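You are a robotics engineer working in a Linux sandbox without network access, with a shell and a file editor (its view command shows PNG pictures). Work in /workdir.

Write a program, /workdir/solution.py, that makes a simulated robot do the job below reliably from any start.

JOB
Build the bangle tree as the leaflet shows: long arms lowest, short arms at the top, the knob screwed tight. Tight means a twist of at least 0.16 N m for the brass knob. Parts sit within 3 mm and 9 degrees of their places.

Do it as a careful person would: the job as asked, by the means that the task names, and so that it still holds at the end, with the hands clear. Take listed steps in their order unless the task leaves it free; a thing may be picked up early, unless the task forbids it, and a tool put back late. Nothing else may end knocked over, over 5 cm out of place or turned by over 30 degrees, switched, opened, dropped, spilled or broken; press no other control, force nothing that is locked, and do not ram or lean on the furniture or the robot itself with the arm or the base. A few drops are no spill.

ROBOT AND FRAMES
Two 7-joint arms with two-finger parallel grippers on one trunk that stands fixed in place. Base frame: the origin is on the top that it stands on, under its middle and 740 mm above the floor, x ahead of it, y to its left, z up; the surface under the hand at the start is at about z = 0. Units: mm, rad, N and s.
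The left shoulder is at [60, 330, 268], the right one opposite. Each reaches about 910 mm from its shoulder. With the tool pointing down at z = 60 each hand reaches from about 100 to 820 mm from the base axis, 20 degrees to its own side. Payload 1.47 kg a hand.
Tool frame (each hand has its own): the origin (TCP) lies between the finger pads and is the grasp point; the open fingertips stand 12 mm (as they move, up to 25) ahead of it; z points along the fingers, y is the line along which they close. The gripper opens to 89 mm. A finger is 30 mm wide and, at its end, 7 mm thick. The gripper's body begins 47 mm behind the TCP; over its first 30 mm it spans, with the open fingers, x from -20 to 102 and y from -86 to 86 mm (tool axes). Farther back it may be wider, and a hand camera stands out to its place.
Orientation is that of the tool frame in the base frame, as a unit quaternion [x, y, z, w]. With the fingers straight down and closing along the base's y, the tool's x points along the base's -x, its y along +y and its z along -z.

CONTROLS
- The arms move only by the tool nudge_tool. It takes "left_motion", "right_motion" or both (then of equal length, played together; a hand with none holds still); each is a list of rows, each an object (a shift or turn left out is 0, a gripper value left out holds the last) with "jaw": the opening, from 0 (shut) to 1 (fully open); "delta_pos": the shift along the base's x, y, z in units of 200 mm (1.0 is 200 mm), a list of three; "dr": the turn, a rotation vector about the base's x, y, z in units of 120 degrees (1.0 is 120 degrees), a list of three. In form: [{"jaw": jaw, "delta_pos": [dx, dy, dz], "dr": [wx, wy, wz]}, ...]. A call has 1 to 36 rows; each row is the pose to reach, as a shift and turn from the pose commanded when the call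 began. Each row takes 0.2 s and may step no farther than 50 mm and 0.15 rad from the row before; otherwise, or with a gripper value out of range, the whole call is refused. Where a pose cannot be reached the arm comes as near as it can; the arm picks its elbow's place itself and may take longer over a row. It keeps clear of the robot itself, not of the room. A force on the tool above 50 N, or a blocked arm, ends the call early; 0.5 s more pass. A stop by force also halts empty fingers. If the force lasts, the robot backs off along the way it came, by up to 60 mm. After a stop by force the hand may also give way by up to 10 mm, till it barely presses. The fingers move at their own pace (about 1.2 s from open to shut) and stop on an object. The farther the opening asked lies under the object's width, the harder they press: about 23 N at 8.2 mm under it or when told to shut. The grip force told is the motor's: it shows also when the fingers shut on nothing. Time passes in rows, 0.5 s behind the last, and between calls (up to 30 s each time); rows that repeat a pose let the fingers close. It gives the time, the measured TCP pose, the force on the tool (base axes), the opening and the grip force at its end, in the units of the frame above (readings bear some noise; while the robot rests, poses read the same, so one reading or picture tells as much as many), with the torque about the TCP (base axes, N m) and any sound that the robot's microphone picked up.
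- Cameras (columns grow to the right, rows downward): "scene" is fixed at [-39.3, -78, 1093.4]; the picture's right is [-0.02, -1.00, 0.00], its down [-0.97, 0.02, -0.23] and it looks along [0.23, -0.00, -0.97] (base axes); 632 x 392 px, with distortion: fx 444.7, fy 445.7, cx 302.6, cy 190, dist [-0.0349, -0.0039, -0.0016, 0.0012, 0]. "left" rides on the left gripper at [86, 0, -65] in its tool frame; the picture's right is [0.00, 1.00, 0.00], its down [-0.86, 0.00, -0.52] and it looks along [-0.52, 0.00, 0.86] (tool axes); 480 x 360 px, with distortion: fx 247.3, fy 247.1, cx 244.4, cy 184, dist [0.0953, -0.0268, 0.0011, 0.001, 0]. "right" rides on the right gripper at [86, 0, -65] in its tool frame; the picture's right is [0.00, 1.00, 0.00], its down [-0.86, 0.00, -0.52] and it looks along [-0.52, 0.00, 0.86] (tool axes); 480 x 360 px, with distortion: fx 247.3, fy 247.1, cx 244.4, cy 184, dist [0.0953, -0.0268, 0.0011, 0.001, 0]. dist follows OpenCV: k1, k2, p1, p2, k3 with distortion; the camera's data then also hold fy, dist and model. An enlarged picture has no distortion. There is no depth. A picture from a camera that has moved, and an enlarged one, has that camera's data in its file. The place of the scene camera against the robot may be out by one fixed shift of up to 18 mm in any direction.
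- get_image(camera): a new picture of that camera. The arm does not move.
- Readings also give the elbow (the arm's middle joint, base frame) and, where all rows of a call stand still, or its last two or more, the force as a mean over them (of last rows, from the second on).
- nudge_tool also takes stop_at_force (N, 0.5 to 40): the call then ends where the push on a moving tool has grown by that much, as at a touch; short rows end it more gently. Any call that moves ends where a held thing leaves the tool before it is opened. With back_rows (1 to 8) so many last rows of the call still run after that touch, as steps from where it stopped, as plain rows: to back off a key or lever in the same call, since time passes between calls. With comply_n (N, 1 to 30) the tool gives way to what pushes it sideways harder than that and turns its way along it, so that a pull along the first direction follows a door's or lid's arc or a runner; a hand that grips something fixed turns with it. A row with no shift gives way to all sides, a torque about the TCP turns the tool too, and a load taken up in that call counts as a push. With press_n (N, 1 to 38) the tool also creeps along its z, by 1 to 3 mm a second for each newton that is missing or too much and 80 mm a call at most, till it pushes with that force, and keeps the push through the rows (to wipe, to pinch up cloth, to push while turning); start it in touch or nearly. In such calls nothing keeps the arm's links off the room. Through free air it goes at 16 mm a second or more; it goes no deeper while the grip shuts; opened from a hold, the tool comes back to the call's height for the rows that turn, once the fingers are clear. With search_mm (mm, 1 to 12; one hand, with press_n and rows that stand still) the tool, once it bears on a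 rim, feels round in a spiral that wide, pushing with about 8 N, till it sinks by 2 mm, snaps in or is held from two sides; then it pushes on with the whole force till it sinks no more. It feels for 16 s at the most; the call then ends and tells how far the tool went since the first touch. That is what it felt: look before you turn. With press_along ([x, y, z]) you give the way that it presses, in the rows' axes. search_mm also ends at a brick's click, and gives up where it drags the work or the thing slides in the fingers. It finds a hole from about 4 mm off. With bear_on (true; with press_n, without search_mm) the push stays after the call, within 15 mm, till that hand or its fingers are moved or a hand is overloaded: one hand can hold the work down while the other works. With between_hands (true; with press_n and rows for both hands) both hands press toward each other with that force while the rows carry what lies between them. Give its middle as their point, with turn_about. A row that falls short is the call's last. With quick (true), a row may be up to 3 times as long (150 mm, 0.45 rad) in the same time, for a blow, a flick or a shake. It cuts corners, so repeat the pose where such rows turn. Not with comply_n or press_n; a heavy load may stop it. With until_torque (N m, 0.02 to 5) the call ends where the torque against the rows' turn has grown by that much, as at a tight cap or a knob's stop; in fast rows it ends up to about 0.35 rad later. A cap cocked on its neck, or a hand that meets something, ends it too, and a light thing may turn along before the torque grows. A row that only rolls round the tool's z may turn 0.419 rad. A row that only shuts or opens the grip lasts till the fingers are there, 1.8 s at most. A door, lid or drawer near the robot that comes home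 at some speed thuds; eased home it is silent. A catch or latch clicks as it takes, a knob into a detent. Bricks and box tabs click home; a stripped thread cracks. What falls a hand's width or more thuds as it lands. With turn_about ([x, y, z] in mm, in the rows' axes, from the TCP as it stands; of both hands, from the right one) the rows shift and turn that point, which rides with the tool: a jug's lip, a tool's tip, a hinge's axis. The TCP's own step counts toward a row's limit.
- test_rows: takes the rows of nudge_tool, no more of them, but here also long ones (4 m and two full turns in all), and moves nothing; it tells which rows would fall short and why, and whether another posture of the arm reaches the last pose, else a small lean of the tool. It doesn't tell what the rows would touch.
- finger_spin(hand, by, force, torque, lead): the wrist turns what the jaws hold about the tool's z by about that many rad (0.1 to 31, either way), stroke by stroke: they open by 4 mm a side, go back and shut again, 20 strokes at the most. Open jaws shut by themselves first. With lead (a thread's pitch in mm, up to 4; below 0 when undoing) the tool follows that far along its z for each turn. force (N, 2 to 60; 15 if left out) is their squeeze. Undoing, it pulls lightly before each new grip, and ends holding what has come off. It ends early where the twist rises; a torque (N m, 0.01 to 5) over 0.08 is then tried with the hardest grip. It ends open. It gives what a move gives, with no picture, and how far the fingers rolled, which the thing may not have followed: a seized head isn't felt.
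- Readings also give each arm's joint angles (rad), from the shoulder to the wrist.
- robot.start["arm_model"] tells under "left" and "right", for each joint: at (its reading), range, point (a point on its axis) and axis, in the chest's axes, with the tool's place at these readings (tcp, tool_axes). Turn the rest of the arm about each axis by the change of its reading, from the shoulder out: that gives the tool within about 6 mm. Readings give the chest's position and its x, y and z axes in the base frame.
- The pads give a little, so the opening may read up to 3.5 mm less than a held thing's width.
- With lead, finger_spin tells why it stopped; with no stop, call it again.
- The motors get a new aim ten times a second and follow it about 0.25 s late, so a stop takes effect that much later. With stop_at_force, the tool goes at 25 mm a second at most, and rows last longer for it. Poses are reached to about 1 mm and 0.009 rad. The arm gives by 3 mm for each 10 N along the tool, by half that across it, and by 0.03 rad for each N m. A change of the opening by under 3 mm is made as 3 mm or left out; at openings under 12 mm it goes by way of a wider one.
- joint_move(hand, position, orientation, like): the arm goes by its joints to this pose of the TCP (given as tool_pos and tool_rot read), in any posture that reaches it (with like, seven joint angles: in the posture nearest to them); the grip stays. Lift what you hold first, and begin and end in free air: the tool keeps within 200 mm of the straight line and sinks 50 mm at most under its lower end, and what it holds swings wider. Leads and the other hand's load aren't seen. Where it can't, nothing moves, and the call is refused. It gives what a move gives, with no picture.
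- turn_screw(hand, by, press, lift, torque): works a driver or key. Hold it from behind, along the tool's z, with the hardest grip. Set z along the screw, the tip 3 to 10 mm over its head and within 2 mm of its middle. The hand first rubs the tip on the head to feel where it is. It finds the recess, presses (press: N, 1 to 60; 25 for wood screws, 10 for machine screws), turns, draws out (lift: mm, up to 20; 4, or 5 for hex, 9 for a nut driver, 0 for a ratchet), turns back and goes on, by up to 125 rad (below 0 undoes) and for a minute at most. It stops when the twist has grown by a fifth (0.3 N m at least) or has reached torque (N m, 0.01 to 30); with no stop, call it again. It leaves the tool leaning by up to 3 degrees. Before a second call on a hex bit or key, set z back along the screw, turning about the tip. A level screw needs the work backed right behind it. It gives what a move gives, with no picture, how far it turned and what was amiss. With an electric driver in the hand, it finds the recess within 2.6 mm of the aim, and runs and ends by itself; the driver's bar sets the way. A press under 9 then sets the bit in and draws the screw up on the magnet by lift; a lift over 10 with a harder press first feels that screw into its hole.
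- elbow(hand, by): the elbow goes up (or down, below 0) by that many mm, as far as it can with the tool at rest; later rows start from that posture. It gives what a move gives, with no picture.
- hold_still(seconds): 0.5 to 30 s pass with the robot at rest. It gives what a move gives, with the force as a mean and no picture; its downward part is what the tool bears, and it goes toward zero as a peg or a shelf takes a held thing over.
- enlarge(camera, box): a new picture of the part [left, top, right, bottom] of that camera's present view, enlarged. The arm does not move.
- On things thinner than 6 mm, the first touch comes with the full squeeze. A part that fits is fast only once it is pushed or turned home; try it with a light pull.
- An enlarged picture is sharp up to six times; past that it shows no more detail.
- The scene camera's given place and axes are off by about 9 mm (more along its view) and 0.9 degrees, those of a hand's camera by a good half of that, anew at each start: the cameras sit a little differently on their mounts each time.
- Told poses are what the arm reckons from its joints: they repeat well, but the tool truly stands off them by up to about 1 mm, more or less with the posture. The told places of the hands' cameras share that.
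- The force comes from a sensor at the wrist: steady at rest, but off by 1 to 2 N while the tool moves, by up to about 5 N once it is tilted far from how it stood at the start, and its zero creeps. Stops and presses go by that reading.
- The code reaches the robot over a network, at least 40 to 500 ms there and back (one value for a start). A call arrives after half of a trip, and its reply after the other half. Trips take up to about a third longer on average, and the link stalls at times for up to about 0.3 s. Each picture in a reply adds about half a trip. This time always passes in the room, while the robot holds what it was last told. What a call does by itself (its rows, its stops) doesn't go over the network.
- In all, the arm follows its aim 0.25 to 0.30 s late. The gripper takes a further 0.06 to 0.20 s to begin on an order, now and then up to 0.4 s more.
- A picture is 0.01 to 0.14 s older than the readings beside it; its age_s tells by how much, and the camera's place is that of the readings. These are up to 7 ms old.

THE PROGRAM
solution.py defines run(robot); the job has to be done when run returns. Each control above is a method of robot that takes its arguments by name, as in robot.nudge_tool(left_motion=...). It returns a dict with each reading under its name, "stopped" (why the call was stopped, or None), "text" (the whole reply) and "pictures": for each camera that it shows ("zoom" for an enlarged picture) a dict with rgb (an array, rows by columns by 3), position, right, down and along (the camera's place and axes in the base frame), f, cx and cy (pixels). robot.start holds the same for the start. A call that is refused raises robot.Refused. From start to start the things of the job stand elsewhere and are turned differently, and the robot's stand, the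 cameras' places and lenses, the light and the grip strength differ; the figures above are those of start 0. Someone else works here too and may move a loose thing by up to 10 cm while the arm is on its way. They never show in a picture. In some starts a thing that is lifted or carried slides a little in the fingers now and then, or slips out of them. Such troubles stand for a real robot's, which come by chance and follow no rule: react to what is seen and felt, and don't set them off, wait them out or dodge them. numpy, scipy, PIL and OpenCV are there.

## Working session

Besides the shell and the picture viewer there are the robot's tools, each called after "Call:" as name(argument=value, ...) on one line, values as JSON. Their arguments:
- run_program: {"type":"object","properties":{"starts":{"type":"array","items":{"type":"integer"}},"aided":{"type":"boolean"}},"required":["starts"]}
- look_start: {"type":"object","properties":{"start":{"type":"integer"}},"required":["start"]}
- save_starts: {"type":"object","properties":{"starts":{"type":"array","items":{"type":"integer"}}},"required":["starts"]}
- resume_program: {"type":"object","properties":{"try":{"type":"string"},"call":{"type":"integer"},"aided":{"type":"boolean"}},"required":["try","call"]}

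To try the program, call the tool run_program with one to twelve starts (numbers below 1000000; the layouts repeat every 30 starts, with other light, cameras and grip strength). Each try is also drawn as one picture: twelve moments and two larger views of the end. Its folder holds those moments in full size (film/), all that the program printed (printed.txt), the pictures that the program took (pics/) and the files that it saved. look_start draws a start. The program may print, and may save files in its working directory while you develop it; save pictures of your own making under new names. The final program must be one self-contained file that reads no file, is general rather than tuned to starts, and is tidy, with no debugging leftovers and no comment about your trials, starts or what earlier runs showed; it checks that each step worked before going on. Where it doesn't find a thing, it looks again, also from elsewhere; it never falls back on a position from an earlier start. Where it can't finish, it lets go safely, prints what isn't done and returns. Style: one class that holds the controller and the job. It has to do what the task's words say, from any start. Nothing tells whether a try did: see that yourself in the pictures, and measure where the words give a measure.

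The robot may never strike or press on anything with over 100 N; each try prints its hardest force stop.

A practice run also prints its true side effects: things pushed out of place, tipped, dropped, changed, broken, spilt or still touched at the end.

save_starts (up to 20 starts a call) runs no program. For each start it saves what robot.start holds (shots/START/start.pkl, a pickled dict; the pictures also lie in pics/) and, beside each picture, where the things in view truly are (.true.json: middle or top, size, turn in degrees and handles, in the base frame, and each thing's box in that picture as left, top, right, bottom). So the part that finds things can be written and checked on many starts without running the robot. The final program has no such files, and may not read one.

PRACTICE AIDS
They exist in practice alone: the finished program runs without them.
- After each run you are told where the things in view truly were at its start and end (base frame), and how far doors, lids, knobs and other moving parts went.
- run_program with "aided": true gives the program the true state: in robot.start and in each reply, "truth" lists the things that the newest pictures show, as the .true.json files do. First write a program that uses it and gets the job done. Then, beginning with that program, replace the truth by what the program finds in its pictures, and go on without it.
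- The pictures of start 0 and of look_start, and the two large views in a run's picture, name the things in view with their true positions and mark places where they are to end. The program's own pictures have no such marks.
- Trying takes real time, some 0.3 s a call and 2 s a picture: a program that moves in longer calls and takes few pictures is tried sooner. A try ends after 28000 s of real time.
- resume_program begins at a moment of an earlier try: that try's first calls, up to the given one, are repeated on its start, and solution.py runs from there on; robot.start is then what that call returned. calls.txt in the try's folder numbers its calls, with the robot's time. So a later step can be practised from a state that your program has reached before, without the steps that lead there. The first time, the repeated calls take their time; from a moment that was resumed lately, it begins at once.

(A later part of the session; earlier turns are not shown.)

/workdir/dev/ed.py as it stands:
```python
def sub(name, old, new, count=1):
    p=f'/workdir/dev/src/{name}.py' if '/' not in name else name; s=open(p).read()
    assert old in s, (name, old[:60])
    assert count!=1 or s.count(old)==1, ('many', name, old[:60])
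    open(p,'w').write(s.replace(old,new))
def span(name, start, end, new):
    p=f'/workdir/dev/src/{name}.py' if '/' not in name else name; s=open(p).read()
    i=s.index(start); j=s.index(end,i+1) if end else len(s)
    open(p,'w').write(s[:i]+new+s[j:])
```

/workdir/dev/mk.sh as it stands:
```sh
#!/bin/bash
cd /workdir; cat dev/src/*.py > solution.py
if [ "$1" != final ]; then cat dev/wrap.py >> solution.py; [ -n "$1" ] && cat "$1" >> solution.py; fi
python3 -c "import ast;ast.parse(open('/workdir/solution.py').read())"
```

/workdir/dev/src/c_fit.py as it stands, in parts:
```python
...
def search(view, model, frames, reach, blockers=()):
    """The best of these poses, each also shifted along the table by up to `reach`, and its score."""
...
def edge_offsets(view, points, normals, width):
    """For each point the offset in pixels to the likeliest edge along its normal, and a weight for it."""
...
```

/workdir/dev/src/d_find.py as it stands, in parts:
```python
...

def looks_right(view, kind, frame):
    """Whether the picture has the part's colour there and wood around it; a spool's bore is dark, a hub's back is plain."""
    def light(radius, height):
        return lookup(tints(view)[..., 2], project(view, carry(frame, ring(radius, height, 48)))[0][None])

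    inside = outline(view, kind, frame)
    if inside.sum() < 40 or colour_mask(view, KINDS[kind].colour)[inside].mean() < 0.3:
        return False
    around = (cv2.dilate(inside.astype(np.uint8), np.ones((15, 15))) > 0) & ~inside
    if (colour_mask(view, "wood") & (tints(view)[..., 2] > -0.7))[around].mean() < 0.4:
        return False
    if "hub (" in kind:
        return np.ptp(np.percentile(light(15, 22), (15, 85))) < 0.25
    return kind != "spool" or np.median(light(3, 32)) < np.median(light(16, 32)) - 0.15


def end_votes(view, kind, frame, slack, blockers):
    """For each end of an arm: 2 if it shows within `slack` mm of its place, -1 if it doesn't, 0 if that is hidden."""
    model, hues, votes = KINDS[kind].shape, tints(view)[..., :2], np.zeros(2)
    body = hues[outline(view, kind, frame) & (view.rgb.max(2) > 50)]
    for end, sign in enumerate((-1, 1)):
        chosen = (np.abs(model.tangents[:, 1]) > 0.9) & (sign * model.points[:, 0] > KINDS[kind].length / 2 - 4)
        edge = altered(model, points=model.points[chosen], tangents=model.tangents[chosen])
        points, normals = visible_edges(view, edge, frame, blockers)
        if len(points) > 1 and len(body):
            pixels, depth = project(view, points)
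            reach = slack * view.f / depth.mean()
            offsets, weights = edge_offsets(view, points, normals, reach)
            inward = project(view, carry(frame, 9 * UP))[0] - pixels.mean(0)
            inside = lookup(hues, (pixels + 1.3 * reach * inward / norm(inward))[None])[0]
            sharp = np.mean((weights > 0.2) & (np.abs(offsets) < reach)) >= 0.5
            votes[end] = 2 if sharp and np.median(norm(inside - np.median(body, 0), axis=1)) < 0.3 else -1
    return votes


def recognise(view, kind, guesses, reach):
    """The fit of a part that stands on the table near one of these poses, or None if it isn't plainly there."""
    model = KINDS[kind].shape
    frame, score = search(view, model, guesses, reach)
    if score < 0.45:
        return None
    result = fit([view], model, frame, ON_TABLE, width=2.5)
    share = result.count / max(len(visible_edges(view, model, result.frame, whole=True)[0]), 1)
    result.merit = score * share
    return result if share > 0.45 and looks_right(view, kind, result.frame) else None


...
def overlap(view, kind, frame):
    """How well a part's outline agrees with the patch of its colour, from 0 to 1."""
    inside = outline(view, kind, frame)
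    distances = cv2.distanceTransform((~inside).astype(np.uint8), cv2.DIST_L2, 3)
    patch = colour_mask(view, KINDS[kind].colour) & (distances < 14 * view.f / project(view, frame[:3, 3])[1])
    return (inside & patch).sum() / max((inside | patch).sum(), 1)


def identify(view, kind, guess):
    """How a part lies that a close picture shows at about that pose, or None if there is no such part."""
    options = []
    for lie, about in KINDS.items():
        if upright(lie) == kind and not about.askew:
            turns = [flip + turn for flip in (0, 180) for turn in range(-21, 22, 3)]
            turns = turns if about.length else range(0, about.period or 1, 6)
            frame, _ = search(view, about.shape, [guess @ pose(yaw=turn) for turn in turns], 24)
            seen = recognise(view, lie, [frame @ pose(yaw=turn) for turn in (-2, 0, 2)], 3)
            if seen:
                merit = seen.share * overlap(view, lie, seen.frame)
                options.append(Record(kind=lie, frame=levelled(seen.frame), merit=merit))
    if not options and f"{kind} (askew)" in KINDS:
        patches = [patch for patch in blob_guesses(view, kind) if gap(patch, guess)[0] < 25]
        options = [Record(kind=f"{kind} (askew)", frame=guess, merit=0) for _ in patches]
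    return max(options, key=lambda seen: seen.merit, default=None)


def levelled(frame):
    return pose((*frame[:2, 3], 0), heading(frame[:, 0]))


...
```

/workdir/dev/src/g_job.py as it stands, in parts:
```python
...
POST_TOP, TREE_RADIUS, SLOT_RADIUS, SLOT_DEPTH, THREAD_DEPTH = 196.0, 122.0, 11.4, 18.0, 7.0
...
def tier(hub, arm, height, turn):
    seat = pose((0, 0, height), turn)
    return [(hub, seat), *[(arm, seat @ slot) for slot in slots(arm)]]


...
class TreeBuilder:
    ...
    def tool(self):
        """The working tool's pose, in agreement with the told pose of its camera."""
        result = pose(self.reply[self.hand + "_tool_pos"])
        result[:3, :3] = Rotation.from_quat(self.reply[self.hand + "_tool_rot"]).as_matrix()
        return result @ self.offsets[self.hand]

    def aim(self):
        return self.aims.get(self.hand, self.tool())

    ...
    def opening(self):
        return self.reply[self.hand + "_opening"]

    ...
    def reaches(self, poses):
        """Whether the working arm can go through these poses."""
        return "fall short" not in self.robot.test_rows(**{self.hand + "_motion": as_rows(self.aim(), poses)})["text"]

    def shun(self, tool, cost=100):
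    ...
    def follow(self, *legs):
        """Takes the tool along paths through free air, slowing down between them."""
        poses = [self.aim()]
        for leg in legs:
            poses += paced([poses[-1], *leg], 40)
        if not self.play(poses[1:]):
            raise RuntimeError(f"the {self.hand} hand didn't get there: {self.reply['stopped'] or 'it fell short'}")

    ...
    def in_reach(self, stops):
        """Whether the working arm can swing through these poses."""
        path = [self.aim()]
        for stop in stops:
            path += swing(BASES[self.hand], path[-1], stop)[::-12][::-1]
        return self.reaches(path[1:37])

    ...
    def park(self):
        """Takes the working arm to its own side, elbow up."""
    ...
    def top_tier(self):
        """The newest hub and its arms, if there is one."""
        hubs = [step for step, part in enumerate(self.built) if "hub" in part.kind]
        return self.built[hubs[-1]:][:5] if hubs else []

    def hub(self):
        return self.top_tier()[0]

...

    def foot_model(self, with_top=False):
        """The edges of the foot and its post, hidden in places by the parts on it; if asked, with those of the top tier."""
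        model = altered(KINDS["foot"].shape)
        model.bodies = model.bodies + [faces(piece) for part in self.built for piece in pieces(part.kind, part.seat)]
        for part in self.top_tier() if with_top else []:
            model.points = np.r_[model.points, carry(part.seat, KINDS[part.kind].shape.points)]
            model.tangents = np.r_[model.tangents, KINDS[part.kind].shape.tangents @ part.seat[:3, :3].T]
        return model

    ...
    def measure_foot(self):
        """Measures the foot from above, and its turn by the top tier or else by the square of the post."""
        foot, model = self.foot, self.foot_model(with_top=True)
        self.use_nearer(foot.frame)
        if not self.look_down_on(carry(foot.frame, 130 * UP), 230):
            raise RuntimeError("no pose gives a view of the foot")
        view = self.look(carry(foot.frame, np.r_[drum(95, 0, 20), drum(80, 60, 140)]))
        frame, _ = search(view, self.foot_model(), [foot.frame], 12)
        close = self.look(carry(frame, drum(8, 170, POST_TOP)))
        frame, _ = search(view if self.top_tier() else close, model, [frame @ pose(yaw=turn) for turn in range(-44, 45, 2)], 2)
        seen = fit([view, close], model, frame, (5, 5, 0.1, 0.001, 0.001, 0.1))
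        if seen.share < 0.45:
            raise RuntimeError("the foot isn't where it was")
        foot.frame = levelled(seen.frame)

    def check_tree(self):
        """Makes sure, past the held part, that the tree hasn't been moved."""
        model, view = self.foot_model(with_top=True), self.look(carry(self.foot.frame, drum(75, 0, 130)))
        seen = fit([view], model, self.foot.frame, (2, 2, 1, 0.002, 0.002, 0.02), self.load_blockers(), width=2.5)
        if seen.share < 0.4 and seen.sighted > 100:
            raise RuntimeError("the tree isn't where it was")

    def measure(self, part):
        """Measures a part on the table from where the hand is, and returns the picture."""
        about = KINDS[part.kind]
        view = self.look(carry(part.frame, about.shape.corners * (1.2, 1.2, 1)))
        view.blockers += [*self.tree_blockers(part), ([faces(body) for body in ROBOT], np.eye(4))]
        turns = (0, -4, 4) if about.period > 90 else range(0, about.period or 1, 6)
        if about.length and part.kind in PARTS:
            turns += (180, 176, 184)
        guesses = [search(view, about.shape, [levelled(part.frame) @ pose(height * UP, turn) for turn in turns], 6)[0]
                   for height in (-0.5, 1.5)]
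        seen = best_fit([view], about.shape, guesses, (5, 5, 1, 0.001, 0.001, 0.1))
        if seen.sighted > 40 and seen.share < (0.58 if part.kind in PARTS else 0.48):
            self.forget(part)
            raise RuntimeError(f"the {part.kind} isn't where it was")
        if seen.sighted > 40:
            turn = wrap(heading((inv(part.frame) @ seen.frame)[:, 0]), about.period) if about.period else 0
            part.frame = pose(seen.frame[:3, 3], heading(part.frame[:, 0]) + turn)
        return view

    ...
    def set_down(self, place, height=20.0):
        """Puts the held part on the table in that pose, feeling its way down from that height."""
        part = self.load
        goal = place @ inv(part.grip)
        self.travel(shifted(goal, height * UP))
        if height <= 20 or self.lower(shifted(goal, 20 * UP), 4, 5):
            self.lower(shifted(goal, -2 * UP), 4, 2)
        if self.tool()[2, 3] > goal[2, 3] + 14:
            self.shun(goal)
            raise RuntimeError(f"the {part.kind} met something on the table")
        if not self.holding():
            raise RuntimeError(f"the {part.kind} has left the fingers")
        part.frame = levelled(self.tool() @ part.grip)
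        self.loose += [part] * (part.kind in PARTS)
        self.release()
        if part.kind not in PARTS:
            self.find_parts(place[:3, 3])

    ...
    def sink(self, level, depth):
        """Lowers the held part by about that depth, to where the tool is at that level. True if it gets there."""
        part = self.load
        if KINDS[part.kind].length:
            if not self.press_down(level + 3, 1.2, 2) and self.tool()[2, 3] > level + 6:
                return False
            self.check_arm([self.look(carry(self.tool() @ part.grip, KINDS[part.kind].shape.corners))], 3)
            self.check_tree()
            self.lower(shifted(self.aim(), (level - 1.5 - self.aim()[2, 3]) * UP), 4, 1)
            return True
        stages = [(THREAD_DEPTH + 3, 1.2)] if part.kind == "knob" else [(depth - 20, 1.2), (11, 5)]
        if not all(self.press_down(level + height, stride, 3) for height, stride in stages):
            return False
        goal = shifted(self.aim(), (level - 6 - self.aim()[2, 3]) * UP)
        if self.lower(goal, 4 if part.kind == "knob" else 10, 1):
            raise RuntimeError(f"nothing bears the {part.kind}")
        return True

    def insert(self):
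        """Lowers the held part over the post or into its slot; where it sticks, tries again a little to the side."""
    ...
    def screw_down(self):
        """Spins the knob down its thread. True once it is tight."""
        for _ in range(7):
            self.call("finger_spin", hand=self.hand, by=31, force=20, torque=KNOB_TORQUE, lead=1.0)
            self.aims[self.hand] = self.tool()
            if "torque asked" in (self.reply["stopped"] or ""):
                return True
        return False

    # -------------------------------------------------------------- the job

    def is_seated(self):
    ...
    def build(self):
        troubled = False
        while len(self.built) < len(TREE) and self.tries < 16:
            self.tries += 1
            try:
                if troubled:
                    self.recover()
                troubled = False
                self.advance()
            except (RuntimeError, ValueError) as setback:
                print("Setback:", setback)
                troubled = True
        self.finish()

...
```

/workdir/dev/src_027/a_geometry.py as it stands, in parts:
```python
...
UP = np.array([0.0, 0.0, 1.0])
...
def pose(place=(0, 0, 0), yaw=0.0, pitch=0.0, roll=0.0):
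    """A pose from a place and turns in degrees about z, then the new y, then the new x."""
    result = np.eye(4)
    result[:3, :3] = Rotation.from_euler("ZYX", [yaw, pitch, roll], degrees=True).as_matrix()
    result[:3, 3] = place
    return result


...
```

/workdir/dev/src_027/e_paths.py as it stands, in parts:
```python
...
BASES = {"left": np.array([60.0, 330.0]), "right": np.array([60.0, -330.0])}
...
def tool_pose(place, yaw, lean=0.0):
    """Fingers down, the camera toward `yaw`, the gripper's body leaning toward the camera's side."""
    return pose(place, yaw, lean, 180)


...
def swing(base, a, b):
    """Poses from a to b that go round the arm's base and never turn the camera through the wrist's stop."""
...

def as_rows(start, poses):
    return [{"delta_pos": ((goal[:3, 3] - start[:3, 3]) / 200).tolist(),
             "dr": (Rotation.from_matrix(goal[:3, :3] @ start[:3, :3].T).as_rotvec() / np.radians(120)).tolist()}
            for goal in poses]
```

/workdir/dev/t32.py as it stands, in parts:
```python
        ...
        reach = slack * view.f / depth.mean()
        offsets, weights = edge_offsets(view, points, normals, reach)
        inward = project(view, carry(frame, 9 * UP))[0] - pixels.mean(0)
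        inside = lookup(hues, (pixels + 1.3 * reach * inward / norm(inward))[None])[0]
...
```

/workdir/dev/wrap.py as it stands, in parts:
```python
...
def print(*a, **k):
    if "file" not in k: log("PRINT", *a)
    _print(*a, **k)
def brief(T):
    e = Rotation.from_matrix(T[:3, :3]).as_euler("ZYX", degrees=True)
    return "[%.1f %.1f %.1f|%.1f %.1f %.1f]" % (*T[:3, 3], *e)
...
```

```bash
cd /workdir/dev; cat > e32.py <<'E'
import sys; sys.path.insert(0,'/workdir/dev')
from ed import *
span('e_paths','def as_rows(start, poses):',None,'''def as_rows(start, poses):
    """The poses as shifts and turns from the start; the turns run on past half a circle."""
    rows, last = [], np.zeros(3)
    for goal in poses:
        turn = Rotation.from_matrix(goal[:3, :3] @ start[:3, :3].T).as_rotvec()
        last = min(turn, turn * (1 - 2 * np.pi / max(norm(turn), 1e-9)), key=lambda option: norm(option - last))
        rows.append({"delta_pos": ((goal[:3, 3] - start[:3, 3]) / 200).tolist(), "dr": (last / np.radians(120)).tolist()})
    return rows


''')
sub('g_job','''        return "fall short" not in self.robot.test_rows(**{self.hand + "_motion": as_rows(self.aim(), poses)})["text"]
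''','''        with suppress(self.robot.Refused):
            return "fall short" not in self.robot.test_rows(**{self.hand + "_motion": as_rows(self.aim(), poses)})["text"]
        return False
''')
# tree check without the arms
sub('g_job','''    def foot_model(self, with_top=False):
        """The edges of the foot and its post, hidden in places by the parts on it; if asked, with those of the top tier."""''','''    def foot_model(self, more=()):
        """The edges of the foot and its post, hidden in places by the parts on it, and the edges of some of those."""''')
sub('g_job','for part in self.top_tier() if with_top else []:','for part in more:')
sub('g_job','foot, model = self.foot, self.foot_model(with_top=True)','foot, model = self.foot, self.foot_model(self.top_tier())')
sub('g_job','model, view = self.foot_model(with_top=True), self.look','model, view = self.foot_model([self.hub()]), self.look')
sub('d_find','''            offsets, weights = edge_offsets(view, points, normals, reach)
''','''            offsets, weights = edge_offsets(view, points, normals, reach / 2)
''')
sub('d_find','sharp = np.mean((weights > 0.2) & (np.abs(offsets) < reach)) >= 0.5','sharp = np.mean((weights > 0.6 * np.exp(-2 * (offsets / reach) ** 2)) & (np.abs(offsets) < reach)) >= 0.5')
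sub('d_find','''def looks_right(view, kind, frame):
    """Whether the picture has the part's colour there and wood around it; a spool's bore is dark, a hub's back is plain."""''','''def looks_right(view, kind, frame, wood):
    """Whether the part's colour is there with that share of wood around it; a spool's bore is dark, a hub's back plain."""''')
sub('d_find','[around].mean() < 0.4:','[around].mean() < wood:')
sub('d_find','looks_right(view, kind, result.frame) else None','looks_right(view, kind, result.frame, 0.15 if share > 0.8 else 0.4) else None')
sub('d_find','merit = seen.share * overlap(view, lie, seen.frame)','merit = seen.share * overlap(view, lie, seen.frame) / (1 + (seen.frame[2, 3] / 5) ** 2)')
sub('g_job','''            raise RuntimeError(f"nothing bears the {part.kind}")
        return True
''','''            raise RuntimeError(f"nothing bears the {part.kind}")
        return part.kind != "knob" or self.tool()[2, 3] < level + THREAD_DEPTH + 1.3
''')
sub('g_job','''            if "torque asked" in (self.reply["stopped"] or ""):
                return True
        return False
''','''            if "torque asked" in (self.reply["stopped"] or ""):
                return True
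            if self.opening() < 20:
                raise RuntimeError("the knob has left the fingers")
        return False
''')
sub('g_job','if self.tool()[2, 3] > goal[2, 3] + 14:','if self.tool()[2, 3] > goal[2, 3] + (14 if height <= 20 else 28):')
sub('g_job','''        guesses = [search(view, about.shape, [levelled(part.frame) @ pose(height * UP, turn) for turn in turns], 6)[0]
                   for height in (-0.5, 1.5)]''','''        guesses = [search(view, about.shape, [levelled(part.frame) @ pose(height * UP, turn) for turn in turns], reach)[0]
                   for height, reach in ((-0.5, 6), (1.5, 6), (0.5, 14))]''')
sub('g_job','self.tries < 16','self.tries < 20')
E
python3 e32.py; grep -n "^# ---" src/e_paths.py src/f_room.py; cat > job_turn.py <<'E'
def JOB(d):
    d.park()
    for goal in (tool_pose((460, 25, 350), 92), tool_pose((300, -500, 350), -150), tool_pose((306, -127, 350), 115, 20), tool_pose((414, -577, 350), -120)):
        print(d.in_reach([goal]))
        d.follow(swing(BASES["right"], d.aim(), goal))
        print(brief(d.tool()), d.reply["right_joint angles"])
E
cd ..; dev/mk.sh dev/job_turn.py
```

```text
src/e_paths.py:1:# ------------------------------------------------------------------ paths
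src/f_room.py:1:# ------------------------------------------------------------------ what stands in the way
```

Call:
run_program(starts=[1])

```text
start 1: the program ran to its end; ended at 43 s after 17 calls; force stops 0; side effects: none; picture: runs/030_start1/film.png
truly, at the start (base frame, mm): marble foot middle [339.0, -46.0, 98.0], turned -92.0 degrees; pin dish middle [434.0, -198.0, 20.0], turned 87.0 degrees; pale hub middle [177.0, -35.0, 11.0], turned -22.0 degrees; long arm middle [386.0, 106.0, 14.0], turned 161.0 degrees; long arm middle [393.0, 185.0, 14.0], turned 5.0 degrees; long arm middle [268.0, 127.0, 14.0], turned -92.0 degrees; long arm middle [422.0, 227.0, 14.0], turned 2.0 degrees; spool middle [220.0, -170.0, 16.0], turned 104.0 degrees; dark hub middle [490.0, -394.0, 11.0], turned -82.0 degrees; medium arm middle [474.0, 291.0, 14.0], turned 15.0 degrees; medium arm middle [490.0, 348.0, 14.0], turned -163.0 degrees; medium arm middle [166.0, 61.0, 14.0], turned 144.0 degrees; medium arm middle [34.0, 100.0, 14.0], turned 103.0 degrees; spool middle [300.0, -315.0, 16.0], turned -16.0 degrees; pale hub middle [306.0, -408.0, 11.0], turned -104.0 degrees; short arm middle [313.0, 256.0, 14.0], turned -27.0 degrees
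truly, at the end (base frame, mm): marble foot middle [339.0, -46.0, 98.0], turned -92.0 degrees; pin dish middle [434.0, -198.0, 20.0], turned 87.0 degrees; pale hub middle [177.0, -35.0, 11.0], turned -22.0 degrees; long arm middle [386.0, 106.0, 14.0], turned 161.0 degrees; long arm middle [393.0, 185.0, 14.0], turned 5.0 degrees; long arm middle [268.0, 127.0, 14.0], turned -92.0 degrees; long arm middle [422.0, 227.0, 14.0], turned 2.0 degrees; spool middle [220.0, -170.0, 16.0], turned 104.0 degrees; dark hub middle [490.0, -394.0, 11.0], turned -82.0 degrees; medium arm middle [474.0, 291.0, 14.0], turned 15.0 degrees; medium arm middle [490.0, 348.0, 14.0], turned -163.0 degrees; medium arm middle [166.0, 61.0, 14.0], turned 144.0 degrees; medium arm middle [34.0, 100.0, 14.0], turned 103.0 degrees; spool middle [300.0, -315.0, 16.0], turned -16.0 degrees; pale hub middle [306.0, -408.0, 11.0], turned -104.0 degrees; short arm middle [313.0, 256.0, 14.0], turned -27.0 degrees
True
[462.0 23.4 350.2|92.3 -0.2 180.0] [-0.164, 0.387, 1.138, 1.424, -0.346, 1.546, -0.656]
True
[298.8 -499.1 349.8|-150.2 0.4 180.0] [-1.384, -0.75, 0.489, 2.231, 0.332, 1.599, 1.618]
True
[305.2 -126.6 350.9|114.9 19.6 179.9] [0.059, -0.583, 0.632, 2.128, -0.009, 1.56, -1.407]
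True
[414.4 -577.3 350.1|-120.1 -0.0 179.8] [-0.974, -0.162, 0.33, 1.855, 0.052, 1.443, 1.442]
```

```bash
cd /workdir; dev/mk.sh
```

```text
(no output)
```

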